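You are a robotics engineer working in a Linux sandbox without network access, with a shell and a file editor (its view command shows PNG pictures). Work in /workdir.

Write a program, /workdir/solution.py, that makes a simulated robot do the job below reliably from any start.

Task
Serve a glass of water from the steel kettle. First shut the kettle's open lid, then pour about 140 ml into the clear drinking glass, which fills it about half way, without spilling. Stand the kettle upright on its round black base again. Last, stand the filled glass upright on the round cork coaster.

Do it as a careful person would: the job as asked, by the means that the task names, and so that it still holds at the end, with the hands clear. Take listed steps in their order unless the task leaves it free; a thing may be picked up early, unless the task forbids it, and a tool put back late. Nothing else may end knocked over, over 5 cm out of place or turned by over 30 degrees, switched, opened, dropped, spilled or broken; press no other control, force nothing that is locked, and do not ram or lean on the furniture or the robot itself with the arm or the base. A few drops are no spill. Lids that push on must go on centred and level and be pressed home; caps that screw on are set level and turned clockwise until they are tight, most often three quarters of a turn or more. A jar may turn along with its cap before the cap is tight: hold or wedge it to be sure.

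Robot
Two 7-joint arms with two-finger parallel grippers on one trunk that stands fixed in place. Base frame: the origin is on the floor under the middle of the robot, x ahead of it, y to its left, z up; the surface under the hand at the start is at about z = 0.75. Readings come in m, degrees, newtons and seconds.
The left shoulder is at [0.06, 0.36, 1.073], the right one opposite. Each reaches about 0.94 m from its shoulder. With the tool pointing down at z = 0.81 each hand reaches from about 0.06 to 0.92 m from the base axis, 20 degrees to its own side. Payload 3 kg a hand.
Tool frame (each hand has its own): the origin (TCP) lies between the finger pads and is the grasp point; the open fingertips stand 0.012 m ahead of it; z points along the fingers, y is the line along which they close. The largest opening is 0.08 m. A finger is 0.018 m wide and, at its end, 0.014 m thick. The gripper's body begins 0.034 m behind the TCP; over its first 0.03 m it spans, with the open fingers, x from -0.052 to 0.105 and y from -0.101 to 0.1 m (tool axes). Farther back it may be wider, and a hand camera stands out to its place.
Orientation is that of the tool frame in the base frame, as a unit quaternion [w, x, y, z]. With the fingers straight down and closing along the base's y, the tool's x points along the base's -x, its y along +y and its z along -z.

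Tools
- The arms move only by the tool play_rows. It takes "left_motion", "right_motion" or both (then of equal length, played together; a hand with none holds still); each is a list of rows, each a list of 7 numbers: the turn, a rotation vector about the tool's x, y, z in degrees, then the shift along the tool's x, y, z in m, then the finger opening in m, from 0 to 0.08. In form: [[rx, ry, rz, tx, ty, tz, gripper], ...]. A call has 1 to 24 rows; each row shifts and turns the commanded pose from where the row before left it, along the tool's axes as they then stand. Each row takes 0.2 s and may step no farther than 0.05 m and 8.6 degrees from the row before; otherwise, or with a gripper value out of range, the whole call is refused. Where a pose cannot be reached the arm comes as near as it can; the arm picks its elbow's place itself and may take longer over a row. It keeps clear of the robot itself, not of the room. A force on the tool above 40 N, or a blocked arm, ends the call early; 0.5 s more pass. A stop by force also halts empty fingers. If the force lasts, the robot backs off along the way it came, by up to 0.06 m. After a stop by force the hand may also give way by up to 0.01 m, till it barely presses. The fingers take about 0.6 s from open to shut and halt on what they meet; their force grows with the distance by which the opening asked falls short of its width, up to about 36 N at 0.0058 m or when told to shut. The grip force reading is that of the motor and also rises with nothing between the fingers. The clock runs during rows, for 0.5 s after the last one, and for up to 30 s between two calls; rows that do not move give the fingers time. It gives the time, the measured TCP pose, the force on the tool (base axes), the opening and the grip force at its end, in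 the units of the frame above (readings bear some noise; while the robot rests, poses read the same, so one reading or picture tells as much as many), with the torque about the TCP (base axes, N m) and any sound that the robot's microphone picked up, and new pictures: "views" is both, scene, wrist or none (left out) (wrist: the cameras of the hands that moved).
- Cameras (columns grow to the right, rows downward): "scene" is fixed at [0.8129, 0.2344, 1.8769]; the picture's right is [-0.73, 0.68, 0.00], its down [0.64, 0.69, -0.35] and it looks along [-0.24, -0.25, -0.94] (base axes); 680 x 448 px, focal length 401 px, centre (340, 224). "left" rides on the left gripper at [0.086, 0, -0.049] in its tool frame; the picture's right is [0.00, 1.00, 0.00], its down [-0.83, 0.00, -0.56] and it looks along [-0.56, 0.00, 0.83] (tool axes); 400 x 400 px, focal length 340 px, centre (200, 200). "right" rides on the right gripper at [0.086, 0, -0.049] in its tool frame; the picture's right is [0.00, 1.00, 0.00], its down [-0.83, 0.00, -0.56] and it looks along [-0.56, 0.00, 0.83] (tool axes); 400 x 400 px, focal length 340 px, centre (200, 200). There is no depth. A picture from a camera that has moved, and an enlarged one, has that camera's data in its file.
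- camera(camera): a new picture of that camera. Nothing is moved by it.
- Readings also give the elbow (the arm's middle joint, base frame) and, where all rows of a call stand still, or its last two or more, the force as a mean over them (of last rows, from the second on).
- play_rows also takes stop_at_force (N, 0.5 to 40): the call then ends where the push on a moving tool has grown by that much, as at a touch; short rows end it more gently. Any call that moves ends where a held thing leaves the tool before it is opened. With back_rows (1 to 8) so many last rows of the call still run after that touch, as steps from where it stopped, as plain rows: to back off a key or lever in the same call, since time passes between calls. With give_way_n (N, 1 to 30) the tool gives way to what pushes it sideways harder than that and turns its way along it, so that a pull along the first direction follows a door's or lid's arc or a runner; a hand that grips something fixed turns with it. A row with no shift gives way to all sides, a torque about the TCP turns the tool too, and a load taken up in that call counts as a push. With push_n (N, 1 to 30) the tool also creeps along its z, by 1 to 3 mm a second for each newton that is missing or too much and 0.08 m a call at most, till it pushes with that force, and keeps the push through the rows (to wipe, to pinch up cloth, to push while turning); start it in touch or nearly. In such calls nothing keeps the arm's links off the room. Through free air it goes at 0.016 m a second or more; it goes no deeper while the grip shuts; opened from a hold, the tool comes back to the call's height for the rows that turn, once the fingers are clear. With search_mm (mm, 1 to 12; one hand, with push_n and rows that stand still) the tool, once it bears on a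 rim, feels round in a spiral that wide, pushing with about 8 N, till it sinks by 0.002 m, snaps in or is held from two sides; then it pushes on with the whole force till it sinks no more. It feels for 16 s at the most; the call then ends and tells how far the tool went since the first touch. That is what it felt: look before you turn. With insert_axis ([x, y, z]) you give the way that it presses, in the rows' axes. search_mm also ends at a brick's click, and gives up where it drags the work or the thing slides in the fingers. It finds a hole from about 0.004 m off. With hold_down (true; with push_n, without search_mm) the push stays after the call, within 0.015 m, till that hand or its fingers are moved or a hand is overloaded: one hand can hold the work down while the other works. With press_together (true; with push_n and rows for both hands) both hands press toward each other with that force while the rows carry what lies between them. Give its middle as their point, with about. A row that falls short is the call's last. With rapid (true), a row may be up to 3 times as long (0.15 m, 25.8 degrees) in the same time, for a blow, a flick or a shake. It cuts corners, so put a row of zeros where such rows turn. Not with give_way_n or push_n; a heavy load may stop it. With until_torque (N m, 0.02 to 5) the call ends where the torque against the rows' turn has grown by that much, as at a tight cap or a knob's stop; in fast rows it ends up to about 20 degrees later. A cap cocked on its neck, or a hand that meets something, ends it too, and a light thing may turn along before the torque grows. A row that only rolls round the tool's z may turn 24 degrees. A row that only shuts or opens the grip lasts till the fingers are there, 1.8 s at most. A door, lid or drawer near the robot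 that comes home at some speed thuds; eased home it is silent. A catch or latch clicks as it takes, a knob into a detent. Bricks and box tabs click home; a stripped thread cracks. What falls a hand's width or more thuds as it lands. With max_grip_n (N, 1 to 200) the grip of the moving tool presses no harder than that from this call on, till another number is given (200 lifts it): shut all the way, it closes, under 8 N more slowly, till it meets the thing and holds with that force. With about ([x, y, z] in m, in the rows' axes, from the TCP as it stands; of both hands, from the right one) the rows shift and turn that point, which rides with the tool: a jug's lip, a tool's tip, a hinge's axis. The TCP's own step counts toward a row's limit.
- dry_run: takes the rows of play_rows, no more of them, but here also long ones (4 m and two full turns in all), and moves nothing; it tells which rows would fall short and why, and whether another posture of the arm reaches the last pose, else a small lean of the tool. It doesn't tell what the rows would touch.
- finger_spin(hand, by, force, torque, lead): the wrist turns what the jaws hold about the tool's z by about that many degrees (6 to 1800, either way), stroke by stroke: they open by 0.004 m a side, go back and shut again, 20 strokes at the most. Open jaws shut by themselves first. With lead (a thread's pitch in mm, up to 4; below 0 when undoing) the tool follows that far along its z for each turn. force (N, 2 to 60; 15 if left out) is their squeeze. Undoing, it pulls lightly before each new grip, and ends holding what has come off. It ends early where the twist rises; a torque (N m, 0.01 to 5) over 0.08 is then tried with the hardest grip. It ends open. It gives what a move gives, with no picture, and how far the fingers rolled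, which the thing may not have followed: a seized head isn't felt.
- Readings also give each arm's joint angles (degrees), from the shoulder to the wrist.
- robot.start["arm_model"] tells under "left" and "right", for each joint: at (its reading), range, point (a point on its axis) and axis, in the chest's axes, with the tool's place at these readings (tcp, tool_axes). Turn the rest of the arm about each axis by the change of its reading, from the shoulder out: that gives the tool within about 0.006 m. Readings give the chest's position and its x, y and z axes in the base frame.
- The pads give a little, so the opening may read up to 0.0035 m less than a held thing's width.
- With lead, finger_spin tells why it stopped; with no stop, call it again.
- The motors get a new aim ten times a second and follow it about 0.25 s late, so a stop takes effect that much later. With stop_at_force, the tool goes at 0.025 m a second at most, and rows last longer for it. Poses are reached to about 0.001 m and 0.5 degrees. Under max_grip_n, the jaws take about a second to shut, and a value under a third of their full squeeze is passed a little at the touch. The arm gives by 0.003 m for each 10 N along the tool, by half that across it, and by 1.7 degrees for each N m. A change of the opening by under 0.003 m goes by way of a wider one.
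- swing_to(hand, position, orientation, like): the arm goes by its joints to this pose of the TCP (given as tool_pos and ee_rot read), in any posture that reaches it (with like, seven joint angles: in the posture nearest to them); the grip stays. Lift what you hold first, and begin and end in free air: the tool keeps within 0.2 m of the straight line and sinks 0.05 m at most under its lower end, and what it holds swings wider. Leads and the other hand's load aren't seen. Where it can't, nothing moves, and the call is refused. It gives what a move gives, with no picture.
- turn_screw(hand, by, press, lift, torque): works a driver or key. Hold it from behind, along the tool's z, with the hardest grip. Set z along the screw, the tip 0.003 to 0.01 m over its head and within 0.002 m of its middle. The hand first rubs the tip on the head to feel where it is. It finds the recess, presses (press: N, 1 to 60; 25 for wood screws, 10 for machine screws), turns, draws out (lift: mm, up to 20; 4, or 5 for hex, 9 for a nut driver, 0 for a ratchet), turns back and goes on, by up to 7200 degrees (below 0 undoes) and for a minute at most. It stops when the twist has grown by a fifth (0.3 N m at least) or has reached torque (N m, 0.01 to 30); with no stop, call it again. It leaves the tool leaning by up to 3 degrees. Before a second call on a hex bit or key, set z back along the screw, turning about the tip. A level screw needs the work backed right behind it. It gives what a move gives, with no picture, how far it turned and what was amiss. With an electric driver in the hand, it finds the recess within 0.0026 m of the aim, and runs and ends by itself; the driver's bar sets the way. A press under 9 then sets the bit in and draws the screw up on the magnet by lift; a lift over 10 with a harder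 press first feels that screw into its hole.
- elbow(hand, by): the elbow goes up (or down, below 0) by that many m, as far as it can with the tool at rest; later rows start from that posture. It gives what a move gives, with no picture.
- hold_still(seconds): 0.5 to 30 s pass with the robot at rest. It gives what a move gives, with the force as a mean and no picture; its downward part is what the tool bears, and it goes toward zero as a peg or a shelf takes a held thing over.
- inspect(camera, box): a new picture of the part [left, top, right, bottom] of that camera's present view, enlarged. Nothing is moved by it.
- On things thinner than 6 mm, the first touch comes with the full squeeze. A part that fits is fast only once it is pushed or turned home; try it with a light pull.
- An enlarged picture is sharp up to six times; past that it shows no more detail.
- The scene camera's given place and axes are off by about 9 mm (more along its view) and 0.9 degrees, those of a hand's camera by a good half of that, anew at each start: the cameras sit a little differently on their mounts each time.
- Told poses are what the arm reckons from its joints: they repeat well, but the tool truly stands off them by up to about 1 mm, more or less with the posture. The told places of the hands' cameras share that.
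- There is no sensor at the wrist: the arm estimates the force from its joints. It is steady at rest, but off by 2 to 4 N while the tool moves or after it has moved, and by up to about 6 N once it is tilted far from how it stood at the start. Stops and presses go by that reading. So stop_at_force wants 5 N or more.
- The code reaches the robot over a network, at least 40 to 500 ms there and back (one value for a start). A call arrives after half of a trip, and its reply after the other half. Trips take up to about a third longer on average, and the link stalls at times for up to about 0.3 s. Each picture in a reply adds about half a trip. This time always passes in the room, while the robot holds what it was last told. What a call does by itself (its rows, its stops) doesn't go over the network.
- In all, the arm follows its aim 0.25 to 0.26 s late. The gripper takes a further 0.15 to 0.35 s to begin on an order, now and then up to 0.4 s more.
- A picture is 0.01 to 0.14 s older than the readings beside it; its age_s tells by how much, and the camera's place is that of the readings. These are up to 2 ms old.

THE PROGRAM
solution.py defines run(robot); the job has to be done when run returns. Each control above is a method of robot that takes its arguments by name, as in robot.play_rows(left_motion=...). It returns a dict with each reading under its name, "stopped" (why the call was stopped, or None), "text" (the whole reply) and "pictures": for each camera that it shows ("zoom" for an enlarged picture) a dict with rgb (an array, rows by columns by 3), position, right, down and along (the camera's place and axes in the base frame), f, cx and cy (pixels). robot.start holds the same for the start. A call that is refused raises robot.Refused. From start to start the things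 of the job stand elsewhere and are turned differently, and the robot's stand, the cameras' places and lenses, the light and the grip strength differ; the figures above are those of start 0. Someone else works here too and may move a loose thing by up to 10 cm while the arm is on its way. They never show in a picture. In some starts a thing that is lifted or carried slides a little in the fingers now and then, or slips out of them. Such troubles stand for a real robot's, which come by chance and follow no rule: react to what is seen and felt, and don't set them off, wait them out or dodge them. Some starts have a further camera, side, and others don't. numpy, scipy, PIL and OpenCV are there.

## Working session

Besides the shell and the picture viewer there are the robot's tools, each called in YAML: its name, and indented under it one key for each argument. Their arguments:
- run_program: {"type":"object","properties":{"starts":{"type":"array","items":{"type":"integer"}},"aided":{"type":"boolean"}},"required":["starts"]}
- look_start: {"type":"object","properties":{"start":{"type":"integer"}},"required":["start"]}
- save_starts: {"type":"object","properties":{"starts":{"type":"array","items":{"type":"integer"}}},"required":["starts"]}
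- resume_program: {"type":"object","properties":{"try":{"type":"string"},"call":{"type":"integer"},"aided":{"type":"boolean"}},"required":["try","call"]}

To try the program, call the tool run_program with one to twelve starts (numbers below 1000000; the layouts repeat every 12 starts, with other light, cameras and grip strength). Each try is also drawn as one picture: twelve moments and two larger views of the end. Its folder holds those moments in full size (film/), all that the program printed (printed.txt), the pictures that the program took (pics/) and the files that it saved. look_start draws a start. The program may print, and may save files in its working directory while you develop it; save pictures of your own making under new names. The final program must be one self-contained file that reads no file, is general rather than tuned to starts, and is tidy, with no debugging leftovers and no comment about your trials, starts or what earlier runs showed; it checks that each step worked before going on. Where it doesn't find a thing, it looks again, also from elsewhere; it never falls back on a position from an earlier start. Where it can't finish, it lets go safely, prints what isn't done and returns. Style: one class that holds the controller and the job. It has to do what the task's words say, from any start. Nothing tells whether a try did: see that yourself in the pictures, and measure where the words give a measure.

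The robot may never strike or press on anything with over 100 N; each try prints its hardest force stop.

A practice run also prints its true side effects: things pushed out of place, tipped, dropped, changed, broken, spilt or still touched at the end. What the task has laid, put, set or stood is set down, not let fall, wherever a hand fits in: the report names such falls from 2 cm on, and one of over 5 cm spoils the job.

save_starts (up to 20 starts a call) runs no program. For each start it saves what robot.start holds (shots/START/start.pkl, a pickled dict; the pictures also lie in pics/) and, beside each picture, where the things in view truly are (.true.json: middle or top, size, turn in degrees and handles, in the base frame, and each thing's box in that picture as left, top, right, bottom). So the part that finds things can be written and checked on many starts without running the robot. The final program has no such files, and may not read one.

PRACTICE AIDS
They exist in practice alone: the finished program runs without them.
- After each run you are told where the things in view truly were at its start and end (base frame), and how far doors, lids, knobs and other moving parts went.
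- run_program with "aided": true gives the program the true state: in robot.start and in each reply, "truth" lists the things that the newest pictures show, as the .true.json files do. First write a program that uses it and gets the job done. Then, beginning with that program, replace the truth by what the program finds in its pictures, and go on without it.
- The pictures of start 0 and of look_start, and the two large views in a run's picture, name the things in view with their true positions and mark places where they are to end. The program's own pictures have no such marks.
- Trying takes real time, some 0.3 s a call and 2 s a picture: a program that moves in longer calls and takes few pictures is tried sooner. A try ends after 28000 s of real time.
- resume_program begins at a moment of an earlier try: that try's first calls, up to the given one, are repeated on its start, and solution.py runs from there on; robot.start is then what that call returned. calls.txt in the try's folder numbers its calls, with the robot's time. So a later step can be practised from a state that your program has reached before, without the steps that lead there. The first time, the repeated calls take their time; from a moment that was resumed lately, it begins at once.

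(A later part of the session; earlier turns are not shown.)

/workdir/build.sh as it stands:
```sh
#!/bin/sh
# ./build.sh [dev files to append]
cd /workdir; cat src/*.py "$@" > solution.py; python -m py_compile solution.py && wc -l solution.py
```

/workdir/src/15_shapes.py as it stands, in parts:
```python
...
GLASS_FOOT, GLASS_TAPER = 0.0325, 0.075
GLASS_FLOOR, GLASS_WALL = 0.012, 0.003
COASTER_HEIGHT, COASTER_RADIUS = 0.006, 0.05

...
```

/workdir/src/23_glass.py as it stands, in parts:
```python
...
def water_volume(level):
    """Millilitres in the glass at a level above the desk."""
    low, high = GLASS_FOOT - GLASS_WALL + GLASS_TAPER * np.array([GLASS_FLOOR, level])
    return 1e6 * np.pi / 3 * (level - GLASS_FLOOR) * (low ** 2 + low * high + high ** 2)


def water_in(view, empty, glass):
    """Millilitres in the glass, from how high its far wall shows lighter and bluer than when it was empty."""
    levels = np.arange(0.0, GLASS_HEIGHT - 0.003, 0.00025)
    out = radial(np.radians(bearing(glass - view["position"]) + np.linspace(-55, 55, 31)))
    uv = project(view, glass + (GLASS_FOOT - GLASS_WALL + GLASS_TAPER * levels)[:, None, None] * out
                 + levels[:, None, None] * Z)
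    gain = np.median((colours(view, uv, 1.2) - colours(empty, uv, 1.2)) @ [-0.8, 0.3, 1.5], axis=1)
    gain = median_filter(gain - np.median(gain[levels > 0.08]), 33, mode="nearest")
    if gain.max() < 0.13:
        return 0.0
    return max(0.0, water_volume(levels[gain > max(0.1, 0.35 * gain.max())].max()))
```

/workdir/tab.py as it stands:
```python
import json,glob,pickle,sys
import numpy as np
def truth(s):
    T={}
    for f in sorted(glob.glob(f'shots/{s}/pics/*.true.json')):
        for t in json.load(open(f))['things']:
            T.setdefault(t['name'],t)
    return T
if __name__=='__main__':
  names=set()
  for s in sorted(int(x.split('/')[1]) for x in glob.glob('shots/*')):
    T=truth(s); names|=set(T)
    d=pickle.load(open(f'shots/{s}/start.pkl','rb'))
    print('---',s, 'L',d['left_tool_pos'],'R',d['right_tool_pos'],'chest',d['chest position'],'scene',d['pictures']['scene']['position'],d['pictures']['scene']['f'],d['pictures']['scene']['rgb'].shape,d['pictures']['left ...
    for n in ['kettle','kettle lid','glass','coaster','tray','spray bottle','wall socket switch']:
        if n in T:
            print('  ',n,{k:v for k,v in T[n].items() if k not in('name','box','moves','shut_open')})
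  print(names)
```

```bash
cd /workdir && python - <<'E'
import re
p='src/15_shapes.py'; s=open(p).read()
s=s.replace("GLASS_FLOOR, GLASS_WALL = 0.012, 0.003\n","GLASS_FLOOR, GLASS_WALL = 0.014, 0.003\nTINT_ABOVE_LEVEL = 0.0037           # how far above the water's level its tint shows on the far wall\n")
open(p,'w').write(s)
p='src/23_glass.py'; s=open(p).read()
s=s.replace("water_volume(levels[gain > max(0.1, 0.35 * gain.max())].max()))","water_volume(levels[gain > max(0.1, 0.35 * gain.max())].max() - TINT_ABOVE_LEVEL))")
open(p,'w').write(s)
import numpy as np
from scipy.optimize import brentq
def vol(level,floor):
    low,high=0.0325-0.003+0.075*np.array([floor,level]); return 1e6*np.pi/3*(level-floor)*(low**2+low*high+high**2)
for r,t in((151,132),(153,134),(195.5,175)):
    l=brentq(lambda l:vol(l,.012)-r,0.02,0.1); print(r,t,round(l,4),round(vol(l-.0037,.014),1))
E
cat src/10_geometry.py src/18_arm.py src/20_vision.py src/22_finders.py
```

```text
151 132 0.0585 131.9
153 134 0.059 133.9
195.5 175 0.0705 175.7
import cv2
import numpy as np
from scipy.interpolate import CubicSpline
from scipy.ndimage import median_filter
from scipy.optimize import minimize
from scipy.spatial.transform import Rotation

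X, Y, Z = np.eye(3)
DESK = 0.75


# ---------------------------------------------------------------- geometry

def unit(v):
    v = np.asarray(v, float)
    return v / (np.linalg.norm(v, axis=-1, keepdims=True) + 1e-12)


def turn(axis, degrees):
    return Rotation.from_rotvec(unit(axis) * np.radians(degrees)).as_matrix()


def matrix_of(quaternion):
    return Rotation.from_quat(np.roll(quaternion, -1)).as_matrix()


def angle_between(a, b):
    return np.degrees(Rotation.from_matrix(a.T @ b).magnitude())


def bearing(v):
    return np.degrees(np.arctan2(v[1], v[0]))


def toward(heading):
    return turn(Z, heading) @ X


def on_desk(p):
    return np.array([p[0], p[1], DESK])


def apart(a, b):
    """Horizontal distance."""
    return np.hypot(a[0] - b[0], a[1] - b[1])


def pointing(heading, pitch=0.0):
    """Tool axes with the fingers raised from straight down toward a heading."""
    return turn(Z, heading) @ turn(Y, -pitch) @ np.diag([-1.0, 1.0, -1.0])


def radial(angles):
    return np.stack([np.cos(angles), np.sin(angles), 0 * angles], -1)


def ring(radius, height, count):
    """Points and tangents of a level circle about the z axis."""
    out = radial((np.arange(count) + 0.5) * 2 * np.pi / count)
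    return radius * out + height * Z, np.cross(Z, out)


def silhouette(eyes, heights, radii, slopes, side):
    """Points and tangents of one side of a body turned about the z axis, as seen from eyes (n, 1, 3)."""
    cosine = (radii - slopes * (heights - eyes[..., 2])) / np.hypot(eyes[..., 0], eyes[..., 1])
    out = radial(np.arctan2(eyes[..., 1], eyes[..., 0]) + side * np.arccos(np.clip(cosine, -1, 1)))
    return radii[:, None] * out + heights[:, None] * Z, slopes[:, None] * out + Z


def grid(*axes):
    return np.stack(np.meshgrid(*axes, indexing="ij"), -1).reshape(-1, len(axes))


def span(half, step):
    return np.arange(-half, half + step / 2, step)


def climb(score, start, scale):
    """Local maximum of score near start; scale is the first step of each value."""
    start, scale = np.asarray(start, float), np.asarray(scale, float)
    n = len(start)
    found = minimize(lambda u: -score(start + u * scale), np.zeros(n), method="Nelder-Mead",
                     options={"initial_simplex": np.vstack([np.zeros(n), np.eye(n)]), "xatol": 0.03, "fatol": 1e-3})
    return start + found.x * scale, -found.fun


# ---------------------------------------------------------------- arms

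def arm_model(start, hand):
    told, chest, origin = start["arm_model"][hand], np.array(start["chest axes"]), np.array(start["chest position"])
    return {"at": np.array(told["at"]), "range": np.array(told["range"]),
            "points": origin + told["point"] @ chest, "axes": unit(told["axis"] @ chest),
            "tcp": origin + told["tcp"] @ chest, "tool": matrix_of(start[hand + "_ee_rot"])}


def forward(arm, angles):
    """Tool position and axes, and each joint's point and axis."""
    R, shift, points, axes = np.eye(3), np.zeros(3), [], []
    turns = Rotation.from_rotvec(arm["axes"] * np.radians(angles - arm["at"])[:, None]).as_matrix()
    for point, axis, joint in zip(arm["points"], arm["axes"], turns):
        points.append(R @ point + shift)
        axes.append(R @ axis)
        shift, R = shift + R @ (point - joint @ point), R @ joint
    return R @ arm["tcp"] + shift, R @ arm["tool"], np.array(points), np.array(axes)


def inverse(arm, pose, angles, free=1.0):
    """Joint angles near the given ones that reach a pose, or None."""
    for _ in range(60):
        p, R, points, axes = forward(arm, angles)
        error = np.r_[pose[0] - p, 0.3 * Rotation.from_matrix(pose[1] @ R.T).as_rotvec()]
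        if np.linalg.norm(error) < 5e-4:
            return angles
        J = np.r_[np.cross(axes, p - points).T, 0.3 * axes.T] * free
        change = np.degrees(J.T @ np.linalg.solve(J @ J.T + 4e-4 * np.eye(6), error))
        angles = np.clip(angles + change * 20 / max(20, abs(change).max()), *(arm["range"] + [3, -3]).T)
    return None


def leftmost(arm, angles):
    """Largest y that the elbow, forearm, wrist, gripper or camera takes up."""
    p, R, points, axes = forward(arm, angles)
    hand = p + np.array([[0, 0.075, -0.06], [0, -0.075, -0.06], [0.086, 0, -0.05]]) @ R.T
    return max(points[3, 1] + 0.07 + 0.065 * abs(axes[3, 1]), points[4, 1] + 0.07,
               p[1] - 0.2 * R[1, 2] + 0.06, hand[:, 1].max() + 0.03)


def posture(arm, pose, seed, wall):
    """Joint angles for a pose with the elbow off the wall and the joints off their limits, and their cost."""
    first = inverse(arm, pose, np.array(seed, float))
    if first is None:
        return None, np.inf
    choices = [first]
    for sign in (-1, 1):
        angles = first
        for _ in range(6):
            angles = inverse(arm, pose, angles + sign * np.array([8, 0, -8, 0, 0, 0, 0]), np.arange(7) > 0)
            if angles is None:
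                break
            choices.append(angles)

    def cost(angles):
        room = abs(angles[:, None] - arm["range"]).min(1)
        return (((angles[2] - seed[2]) / 40) ** 2 + (np.maximum(0, 15 - room) ** 2).sum() / 100
                + (max(0, leftmost(arm, angles) + 0.07 - wall) / 0.02) ** 2)

    best = min(choices, key=cost)
    return best, cost(best)


# ---------------------------------------------------------------- pictures

def make_view(picture, tool=None, mount=None):
    """A picture in log colours with its camera; mount corrects the camera's seat on the hand."""
    position = np.array(picture["position"], float)
    axes = np.array([picture["right"], picture["down"], picture["along"]], float).T
    if mount is not None:
        (p, R), (shift, twist) = tool, mount
        position = position + R @ shift
        axes = R @ twist @ R.T @ axes
    return {"log": np.log(picture["rgb"].astype(np.float32) + 8), "position": position, "axes": axes,
            "f": picture["f"], "centre": np.array([picture["cx"], picture["cy"]], float), "blurs": {}}


def project(view, points):
    d = (points - view["position"]) @ view["axes"]
    return view["centre"] + view["f"] * d[..., :2] / np.maximum(d[..., 2:], 1e-4)


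def in_picture(view, uv, margin=2):
    height, width = view["log"].shape[:2]
    return (uv.min(-1) > margin) & (uv[..., 0] < width - margin) & (uv[..., 1] < height - margin)


def colours(view, uv, blur):
    """Log colours at pixel positions, smoothed by blur pixels."""
    if blur not in view["blurs"]:
        view["blurs"][blur] = cv2.GaussianBlur(view["log"], (0, 0), blur)
    flat = np.clip(uv.reshape(-1, 2) - 0.5, -9, 9999).astype(np.float32)
    padded = np.resize(flat, (len(flat) // 256 + 1, 256, 2))
    got = cv2.remap(view["blurs"][blur], padded, None, cv2.INTER_LINEAR, borderMode=cv2.BORDER_REPLICATE)
    return got.reshape(-1, 3)[:len(flat)].reshape(uv.shape[:-1] + (3,))


def across(view, points, tangents):
    """Pixel positions of curve points and the unit normals of the curve in the picture."""
    uv = project(view, points)
    along = unit(project(view, points + 1e-4 * tangents) - uv)
    return uv, along[..., ::-1] * [1, -1]


def edge_strength(view, points, tangents, blur, scale=0.15):
    """0..1 for each curve point: how clearly the colour steps across the curve."""
    uv, normal = across(view, points, tangents)
    reach = (0.5 + blur) * normal
    step = np.sqrt(((colours(view, uv + reach, blur) - colours(view, uv - reach, blur)) ** 2).mean(-1))
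    return step / (step + scale) * in_picture(view, uv)


def finger_fit(view_list, tool, openings):
    """Correction (shift, twist) of a hand camera, from its pictures of the fingers at known openings."""
    p, R = tool
    tip, side = FINGER_TIP
    rise, run = np.linspace(tip - 0.009, tip - 0.0015, 8), np.linspace(0.002, 0.013, 8)
    middle = np.array([side, 0, tip - 0.004])
    camera = R.T @ (view_list[0]["position"] - p)
    sight = unit(middle - camera)
    basis = np.array([Y, np.cross(sight, Y), sight])

    def score(values, blur):
        values = np.atleast_2d(values)
        twists = Rotation.from_rotvec(values[:, 3:] * sight).as_matrix()

        def place(points):
            return p + (middle + (points - middle) @ twists.transpose(0, 2, 1) + (values[:, :3] @ basis)[:, None]) @ R.T

        total = 0
        for view, opening in zip(view_list, openings):
            for sign in (-1, 1):
                def line(offset, height):
                    offset, height = np.broadcast_arrays(offset, height)
                    return place(np.stack([side + 0 * offset, sign * (opening / 2 + offset), height], 1))

                gap = 0.0003 * (0.5 + blur)
                light, dark = (colours(view, project(view, line(PAD_THICKNESS + g, rise)), blur).mean(-1)
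                               for g in (gap, -gap))
                step = light - dark
                total = total + 2 * (step / (abs(step) + 0.4)).mean(-1)
                total = total + 1.5 * edge_strength(view, line(run, tip), R @ Y, blur, 0.25).mean(-1)
                total = total + 0.5 * edge_strength(view, line(FINGER_THICKNESS, rise), R @ Z, blur, 0.25).mean(-1)
        return total / (8 * len(view_list))

    trials = grid(span(0.011, 0.0007), span(0.011, 0.0007), span(0.012, 0.002), [0.0])
    best = trials[np.argmax(score(trials, 2.0))]
    for blur in (2.0, 0.8):
        best, quality = climb(lambda v: score(v, blur)[0], best, [0.0004, 0.0004, 0.001, 0.008])
    twist = Rotation.from_rotvec(-best[3] * sight).as_matrix()
    return (middle + twist @ (camera - middle - best[:3] @ basis) - camera, twist), quality


def rim_score(view, places, blur, count=40):
    """0..1 for each place on the desk: how clearly a glass's rim shows above it as a thin line."""
    points, tangents = ring(GLASS_RIM, GLASS_HEIGHT, count)
    points = places[:, None] + points
    uv, normal = across(view, points, tangents)
    thickness = 0.0018 * view["f"] / np.linalg.norm(places + GLASS_HEIGHT * Z - view["position"], axis=-1)
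    reach = (thickness[:, None, None] + 1.3 * blur) * normal
    on, inner, outer = (colours(view, uv + k * reach, blur).mean(-1) for k in (0, -1, 1))
    dark = np.maximum(0, np.minimum(inner, outer) - on)
    light = np.maximum(0, on - np.maximum(inner, outer))
    line = dark + 0.3 * light
    return (line / (line + 0.05) * in_picture(view, uv)).mean(-1)


def cork_score(view, places, blur, count=32):
    """0..1 for each place on the desk: how clearly a cork disc lies there."""
    points, tangents = ring(COASTER_RADIUS, COASTER_HEIGHT, count)
    uv, normal = across(view, places[:, None] + points, tangents)
    middle = project(view, places + COASTER_HEIGHT * Z)[:, None]
    normal = normal * np.sign(((uv - middle) * normal).sum(-1, keepdims=True))
    inner, outer = (colours(view, uv + k * (1 + blur) * normal, blur) for k in (-1, 1))
    step = np.maximum(0, (inner - outer) @ [1.3, 0, -0.8])
    fill = colours(view, (uv + middle) / 2, blur)
    cork = (fill @ [1, -2, 1] < 0.3) & (fill @ [1, 0, -1] > 0.2)
    return (step / (step + 0.25) * in_picture(view, uv) * cork).mean(-1)


def find_round(view, score, near, half, step):
    """The place within half of near, and level with it, that a score function rates best, and that score."""
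    places = near + grid(span(half[0], step), span(half[1], step), [0.0])
    places = places[in_picture(view, project(view, places + 0.05 * Z), -40)]
    if not len(places):
        return near, 0.0
    blur = round(max(1.0, 0.4 * step * view["f"] / max(0.1, view["position"][2] - DESK - 0.05)), 1)
    rough = np.concatenate([score(view, part, blur, 20) for part in np.array_split(places, len(places) // 5000 + 1)])
    found = []
    for _ in range(5):
        start = places[np.argmax(rough)]
        rough[np.linalg.norm(places - start, axis=1) < 0.012] = 0
        found.append(climb(lambda p: score(view, np.array([[*p, near[2]]]), 0.8)[0], start[:2], [step / 2] * 2))
    place, quality = max(found, key=lambda f: f[1])
    return np.array([*place, near[2]]), quality
```

```bash
cd /workdir && cat src/24_kettle.py; cat dev/trace.py; cat summ.py; (time timeout 550 python mock.py) 2>&1 | tail -30
```

```text
def round_edges(eyes, seated):
    """Edges of the kettle's body as seen from eyes (n, 1, 3), in its own axes: (kind, points, tangents, weights) each.

    The weights leave out what the handle may hide.
    """
    heights = np.linspace(BODY[0, 0], BODY[0, -1], 14)
    radii, slopes = (CubicSpline(*BODY)(heights, order) for order in (0, 1))
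    edges = []
    for sign in (-1, 1):
        points, tangents = silhouette(eyes, heights, radii, slopes, sign)
        edges.append(("step", points, tangents, points[..., 0] > -0.65 * radii))
    out = radial(np.arctan2(eyes[..., 1], eyes[..., 0]) + np.linspace(-1.2, 1.2, 16))
    for (radius, height), sign in [(MOUTH, 1), (FOOT, -1)] + seated * [(BASE, 1)]:
        edges.append(("dark", radius * out + height * Z, sign * np.cross(Z, out), out[..., 0] > -0.85))
    return edges


def body_edges(eyes):
    """The edges of the standing kettle that don't depend on its heading."""
    return [(kind, points, tangents, 1) for kind, points, tangents, _ in round_edges(eyes, True)]


def all_edges(eyes, seated=True):
    """The edges of the kettle's body, handle and spout."""
    line = CubicSpline(np.linspace(0, 1, len(HANDLE)), np.insert(HANDLE, 1, 0, axis=1))
    middle, along = line(np.linspace(0, 1, 22)), unit(line(np.linspace(0, 1, 22), 1))
    thick, wide = HANDLE_SECTION[0] * np.cross(along, Y), HANDLE_SECTION[1] * Y
    sideways = np.cross(along, middle - eyes)
    share = unit(np.stack([(sideways * thick).sum(-1), sideways @ wide], -1))
    spout_shows = (eyes[..., 0] > -0.15) & (eyes[..., 2] > 0.22)
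    edges = round_edges(eyes, seated)
    for sign in (-1, 1):
        root = SPOUT_ROOT * [1, sign, 1]
        edges.append(("dark", middle + sign * (share[..., :1] * thick + share[..., 1:] * wide), -sign * along, 1))
        edges.append(("light", np.linspace(LIP, root, 8), (root - LIP)[None], spout_shows))
    return edges


def kettle_score(view, places, axes, blur, edges=all_edges):
    """0..1 for each place (n, 3) of a kettle with these axes: how well its edges show."""
    total = count = 0
    outward = np.swapaxes(axes, -1, -2)
    for kind, points, tangents, weights in edges((view["position"] - places)[:, None] @ axes):
        uv, normal = across(view, places[:, None] + points @ outward, tangents @ outward)
        one, other = (colours(view, uv + k * (0.5 + blur) * normal, blur) for k in (1, -1))
        if kind == "step":
            step = np.sqrt(((one - other) ** 2).mean(-1))
        elif kind == "dark":
            step = np.maximum(0, (other - one).mean(-1))
        else:
            step = np.maximum(0, (2 * colours(view, uv, blur) - one - other).mean(-1))
        total = total + (weights * step / (step + 0.3) * in_picture(view, uv)).sum(-1)
        count = count + (weights + 0 * step).sum(-1)
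    return total / count


def find_kettle(view, near, half, headings):
    """Place on the desk and heading of the standing kettle that fit a picture best, and how well."""
    step = 0.006 if max(half) > 0.05 else 0.003
    places = on_desk(near) + grid(span(half[0], step), span(half[1], step), [0.0])
    places = places[in_picture(view, project(view, places + 0.1 * Z))]
    if not len(places):
        return on_desk(near), headings[0], 0.0
    blur = round(0.45 * step * view["f"] / np.linalg.norm(view["position"] - on_desk(near)), 1)
    rough = kettle_score(view, places, turn(Z, np.mean(headings)), blur, all_edges if np.ptp(headings) < 45 else body_edges)
    found = []
    for _ in range(3):
        place = places[np.argmax(rough)]
        rough[np.linalg.norm(places - place, axis=1) < 0.02] = 0
        heading = max(headings, key=lambda h: kettle_score(view, place[None], turn(Z, h), blur)[0])
        found.append(refine_kettle([view], place, heading, (blur, 1.0)))
    return max(found, key=lambda f: f[2])


def refine_kettle(views, place, heading, blurs=(2.5, 1.0)):
    values = [place[0], place[1], heading]
    for blur in blurs:
        values, quality = climb(
            lambda v: np.mean([kettle_score(view, on_desk(v)[None], turn(Z, v[2]), blur)[0] for view in views]),
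            values, [0.002, 0.002, 2.0])
    return on_desk(values), values[2], quality


def refine_held(view, place, axes):
    """Pose of the carried kettle near an expected one, and how well it fits; it swings about its handle."""
    pivot = place + axes @ HOLD
    spread = np.array([0.003, 0.004, 0.003, 0.08, 0.06, 0.12])
    dice = np.random.default_rng(0)

    def poses(values):
        turned = axes @ Rotation.from_rotvec(values[:, 3:]).as_matrix()
        return pivot + values[:, :3] @ axes.T - turned @ HOLD, turned

    values = dice.normal(size=(1500, 6)) * spread * [0.4, 0.4, 0.4, 0.7, 1, 1]
    for blur in (3.0, 3.0, 2.0, 2.0, 1.5, 1.5, 1.0, 1.0, 1.0):
        quality = kettle_score(view, *poses(values), blur, lambda eyes: all_edges(eyes, False))
        best = values[np.argsort(0.003 * ((values / spread) ** 2).sum(1) - quality)[:25]]
        values = np.vstack([best, best[dice.integers(10, size=250)]
                            + 0.6 * (best[dice.integers(25, size=250)] - best[dice.integers(25, size=250)])
                            + 0.01 * blur * spread * dice.normal(size=(250, 6))])
    (place,), (axes,) = poses(best[:1])
    return place, axes, quality.max()


def lid_angle(view, place, axes):
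    """Degrees by which the lid stands open, 0 if no raised lid shows; the view must be from the kettle's side."""
    def darkness(angle):
        frame = axes @ turn(Y, -angle)
        line = place + axes @ HINGE + np.linspace(0.055, 0.085, 8)[:, None] * frame[:, 0]
        on, over, under = (colours(view, project(view, line + offset * frame[:, 2]), 2.0).mean(-1)
                           for offset in (-0.002, 0.022, -0.04))
        return np.median(np.minimum(over, under) - on)

    angle = max(range(45, 100, 3), key=darkness)
    return angle if darkness(angle) > 0.25 else 0


def base_score(view, places, blur, count=32):
    """0..1 for each place on the desk: how clearly the near half of the kettle's black base shows."""
    eyes = (view["position"] - places)[:, None]
    out = radial(np.arctan2(eyes[..., 1], eyes[..., 0]) + np.linspace(-1.6, 1.6, count))
    uv, normal = across(view, places[:, None] + BASE[0] * out + BASE[1] * Z, np.cross(Z, out))
    inner, outer = (colours(view, uv + k * (1 + blur) * normal, blur).mean(-1) for k in (1, -1))
    step = np.maximum(0, outer - inner)
    return (step / (step + 0.3) * in_picture(view, uv)).mean(-1)


def find_side_wall(view):
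    """y of the foot of a light wall to the left of the desk, or None."""
    ys = np.arange(0.3, 0.8, 0.002)
    uv = project(view, grid(ys, np.linspace(0.4, 0.7, 25), [DESK])[:, [1, 0, 2]].reshape(len(ys), -1, 3))
    blue = colours(view, uv, 1.0)[..., 2]
    steps = np.median((blue[4:] - blue[:-4]) * in_picture(view, uv[4:]), axis=1)
    return ys[2 + np.argmax(steps)] if steps.max() > 0.3 else None




# ================= development wrapper
import pickle as _pk, sys as _sys, time as _time, traceback as _tb
_LOG=[]; _D=[]; _TXT=[]; _T0=_time.time(); _NOW={'t':0,'truth':{}}
def _say(*a):
    _TXT.append('%6.1f '%_NOW['t']+' '.join(str(x) for x in a))
def _who():
    f=_sys._getframe(2); n=[]
    while f:
        if 'self' in f.f_locals and type(f.f_locals['self']).__name__=='WaterServer' and not f.f_code.co_name.startswith('<'): n.append(f.f_code.co_name)
        f=f.f_back
    return '/'.join(x for x in n[::-1] if x not in('run','attempt','try_move','move','look','fill_glass'))
def _f(x):
    if isinstance(x,dict): return '{}'
    if isinstance(x,(tuple,list)): return '('+' '.join(_f(y) for y in x)+')'
    if isinstance(x,np.ndarray) and x.shape==(3,3): return 'ypr'+str(Rotation.from_matrix(x).as_euler('ZYX',degrees=True).round(1))
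    if isinstance(x,np.ndarray): return str(x.round(4))
    if isinstance(x,(float,np.floating)): return '%.3f'%x
    return str(x)
class _R:
    def __init__(s,r): s._r=r; s.start=r.start; s.Refused=r.Refused; s.n=0
    def __getattr__(s,name):
        def call(**kw):
            who=_who(); s.n+=1
            try: o=getattr(s._r,name)(**kw)
            except Exception as e: _say('REFUSED',name,who,e); raise
            _NOW['t']=o.get('t',_NOW['t']); rd={k:v for k,v in o.items() if k not in('pictures','truth','arm_model')}
            _LOG.append(dict(rd,call=name,who=who,kw=kw,n=s.n,real=_time.time()-_T0))
            if 'left_tool_pos' in o: _NOW['read']=rd
            if name in('camera','inspect'):
                cam='zoom' if name=='inspect' else kw['camera']; pic=dict(o['pictures'][cam]); pic['rgb']=cv2.imencode('.png',pic['rgb'])[1]
                _D.append(dict(tag=who,cam=cam,pic=pic,truth=o.get('truth'),read=_NOW.get('read'),n=s.n))
                tt=''
                for t in o.get('truth') or []:
                    if t['name'] in('glass','coaster','kettle') and 'centre' in t:
                        v=(tuple(t.get('centre',t.get('top'))),t.get('tilt'),t['yaw'] if t['name']=='kettle' else None)
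                        if _NOW['truth'].get(t['name'])!=v: tt+=' TRUE %s %s'%(t['name'],v)
                        _NOW['truth'][t['name']]=v
                _say('#%d pic%d'%(s.n,len(_D)-1),cam,who,tt)
            else:
                h=kw.get('hand') or ('left' if 'left_motion' in kw else 'right')
                _say('#%d'%s.n,name[:5],h[0],who,o[h+'_tool_pos'],'F',o[h+'_force'],'w',o[h+'_grip_width'],('STOP '+str(o['stopped'])) if o['stopped'] else '',*[l for l in o['text'].splitlines() if 'heard' in l])
            return o
        return call
def _spy(name):
    fn=globals()[name]
    def g(*a,**k):
        r=fn(*a,**k)
        if _sys._getframe(1).f_code.co_name!='find_kettle': _say('     ',name,a[1].__name__ if name=='find_round' else '',_f(r))
        return r
    globals()[name]=g
for _n in('refine_kettle','find_round','find_kettle','refine_held','finger_fit','find_side_wall','lid_angle','water_in','aim_at_glass'): _spy(_n)
def run(robot):
    w=WaterServer(_R(robot))
    try: w.run()
    except Exception: _say(_tb.format_exc()); print(_tb.format_exc())
    finally:
        _pk.dump(_D,open('data.pkl','wb')); _pk.dump(_LOG,open('log.pkl','wb')); _pk.dump({'mount':w.mount,'arms':w.arms,'wall':w.wall},open('state.pkl','wb'))
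        open('trace.txt','w').write('\n'.join(_TXT)+'\n'); print('t',_NOW['t'],'real',round(_time.time()-_T0))
"""summary of aided trace runs: python summ.py PREFIX"""
from pv import *
sys.path.insert(0,'dev'); from lib import kpose
for path in sorted(glob.glob(f'/workdir/runs/{sys.argv[1]}*'),key=lambda p:(p.split('_')[0],int(p.split('start')[-1].split('_')[0]))):
    r=path.split('/')[-1]; D=pickle.load(open(path+'/data.pkl','rb')); L=pickle.load(open(path+'/log.pkl','rb')); T=open(path+'/trace.txt').read()
    print(r,'ml',[int(float(x)) for x in re.findall(r'water_in +([\d.]+)',T) if float(x)>0])
    ws=[]
    for l in L:
        if 'left_tool_pos' in l and any(k in l['who'] for k in('grasp_glass/grip','carry_glass','over_coaster')):
            h='left' if 'left_motion' in l['kw'] else 'right'; ws.append(('|' if 'grasp' in l['who'] else '')+'%.1f'%(1000*l[h+'_grip_width']))
    print('    glass w',' '.join(ws))
    out=[]; last=None
    for d in D:
        if d['truth'] and (d['tag'].startswith('pour') or d['tag']=='put_kettle_back') and d['read']['right_grip_width']>0.04:
            k=kpose(d)
            if k is None: continue
            O,R=k; p=np.array(d['read']['right_tool_pos']); Rt=matrix_of(d['read']['right_ee_rot'])
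            lip=(R.T@R)@LIP; rel=(Rt@np.array([[-1.0,0,0],[0,0,-1],[0,-1,0]]).T).T
            v=(rel@(O+R@LIP-p)-(LIP-HOLD))*1000
            if last is None or np.abs(v-last).max()>4: out.append('%d°%s'%(np.degrees(np.arccos(R[2,2])),v.round().astype(int))); last=v
    print('    lip in hand',' '.join(out))
   start 6 t 202 kettle t 51 calls 111 pics 44 ml 140 glass off 0.000 kettle off 0.000 wall margin 0.054 []
Served about 140 ml.
   start 7 t 198 kettle t 51 calls 107 pics 44 ml 140 glass off 0.000 kettle off 0.000 wall margin 0.059 []
Served about 140 ml.
   start 8 t 191 kettle t 51 calls 103 pics 44 ml 140 glass off 0.000 kettle off 0.000 wall margin 0.059 []
Served about 140 ml.
   start 9 t 180 kettle t 51 calls 97 pics 42 ml 140 glass off 0.000 kettle off 0.000 wall margin 0.058 []
Served about 140 ml.
   start 10 t 180 kettle t 51 calls 97 pics 42 ml 140 glass off 0.000 kettle off 0.000 wall margin 0.049 []
Served about 140 ml.
   start 11 t 190 kettle t 51 calls 103 pics 42 ml 140 glass off 0.000 kettle off 0.000 wall margin 0.052 []
--- events
Served about 140 ml.
   start 0 t 223 kettle t 51 calls 119 pics 47 ml 140 glass off 0.000 kettle off 0.000 wall margin 0.079 ['event near glass', 'pinch']
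Served about 140 ml.
   start 7 t 226 kettle t 51 calls 124 pics 49 ml 140 glass off 0.007 kettle off 0.000 wall margin 0.059 ['event near coaster']
Served about 140 ml.
   start 3 t 218 kettle t 51 calls 117 pics 48 ml 140 glass off 0.007 kettle off 0.000 wall margin 0.034 ['event near coaster']
Served about 140 ml.
   start 4 t 228 kettle t 51 calls 126 pics 52 ml 140 glass off 0.000 kettle off 0.000 wall margin 0.058 ['event carry', 'event carry full']
Served about 140 ml.
   start 5 t 260 kettle t 71 calls 133 pics 55 ml 140 glass off 0.000 kettle off 0.000 wall margin 0.055 ['event tilting']
Served about 133 ml.
   start 6 t 303 kettle t 95 calls 159 pics 68 ml 133 glass off 0.000 kettle off 0.000 wall margin 0.054 ['event pouring']
Served about 140 ml.
   start 2 t 180 kettle t 51 calls 94 pics 42 ml 140 glass off 0.000 kettle off 0.000 wall margin 0.076 ['event miss handle']

real	0m20.102s
user	0m18.233s
sys	0m0.609s
```

```bash
cd /workdir && ./build.sh dev/trace.py
```

```text
1218 solution.py
```

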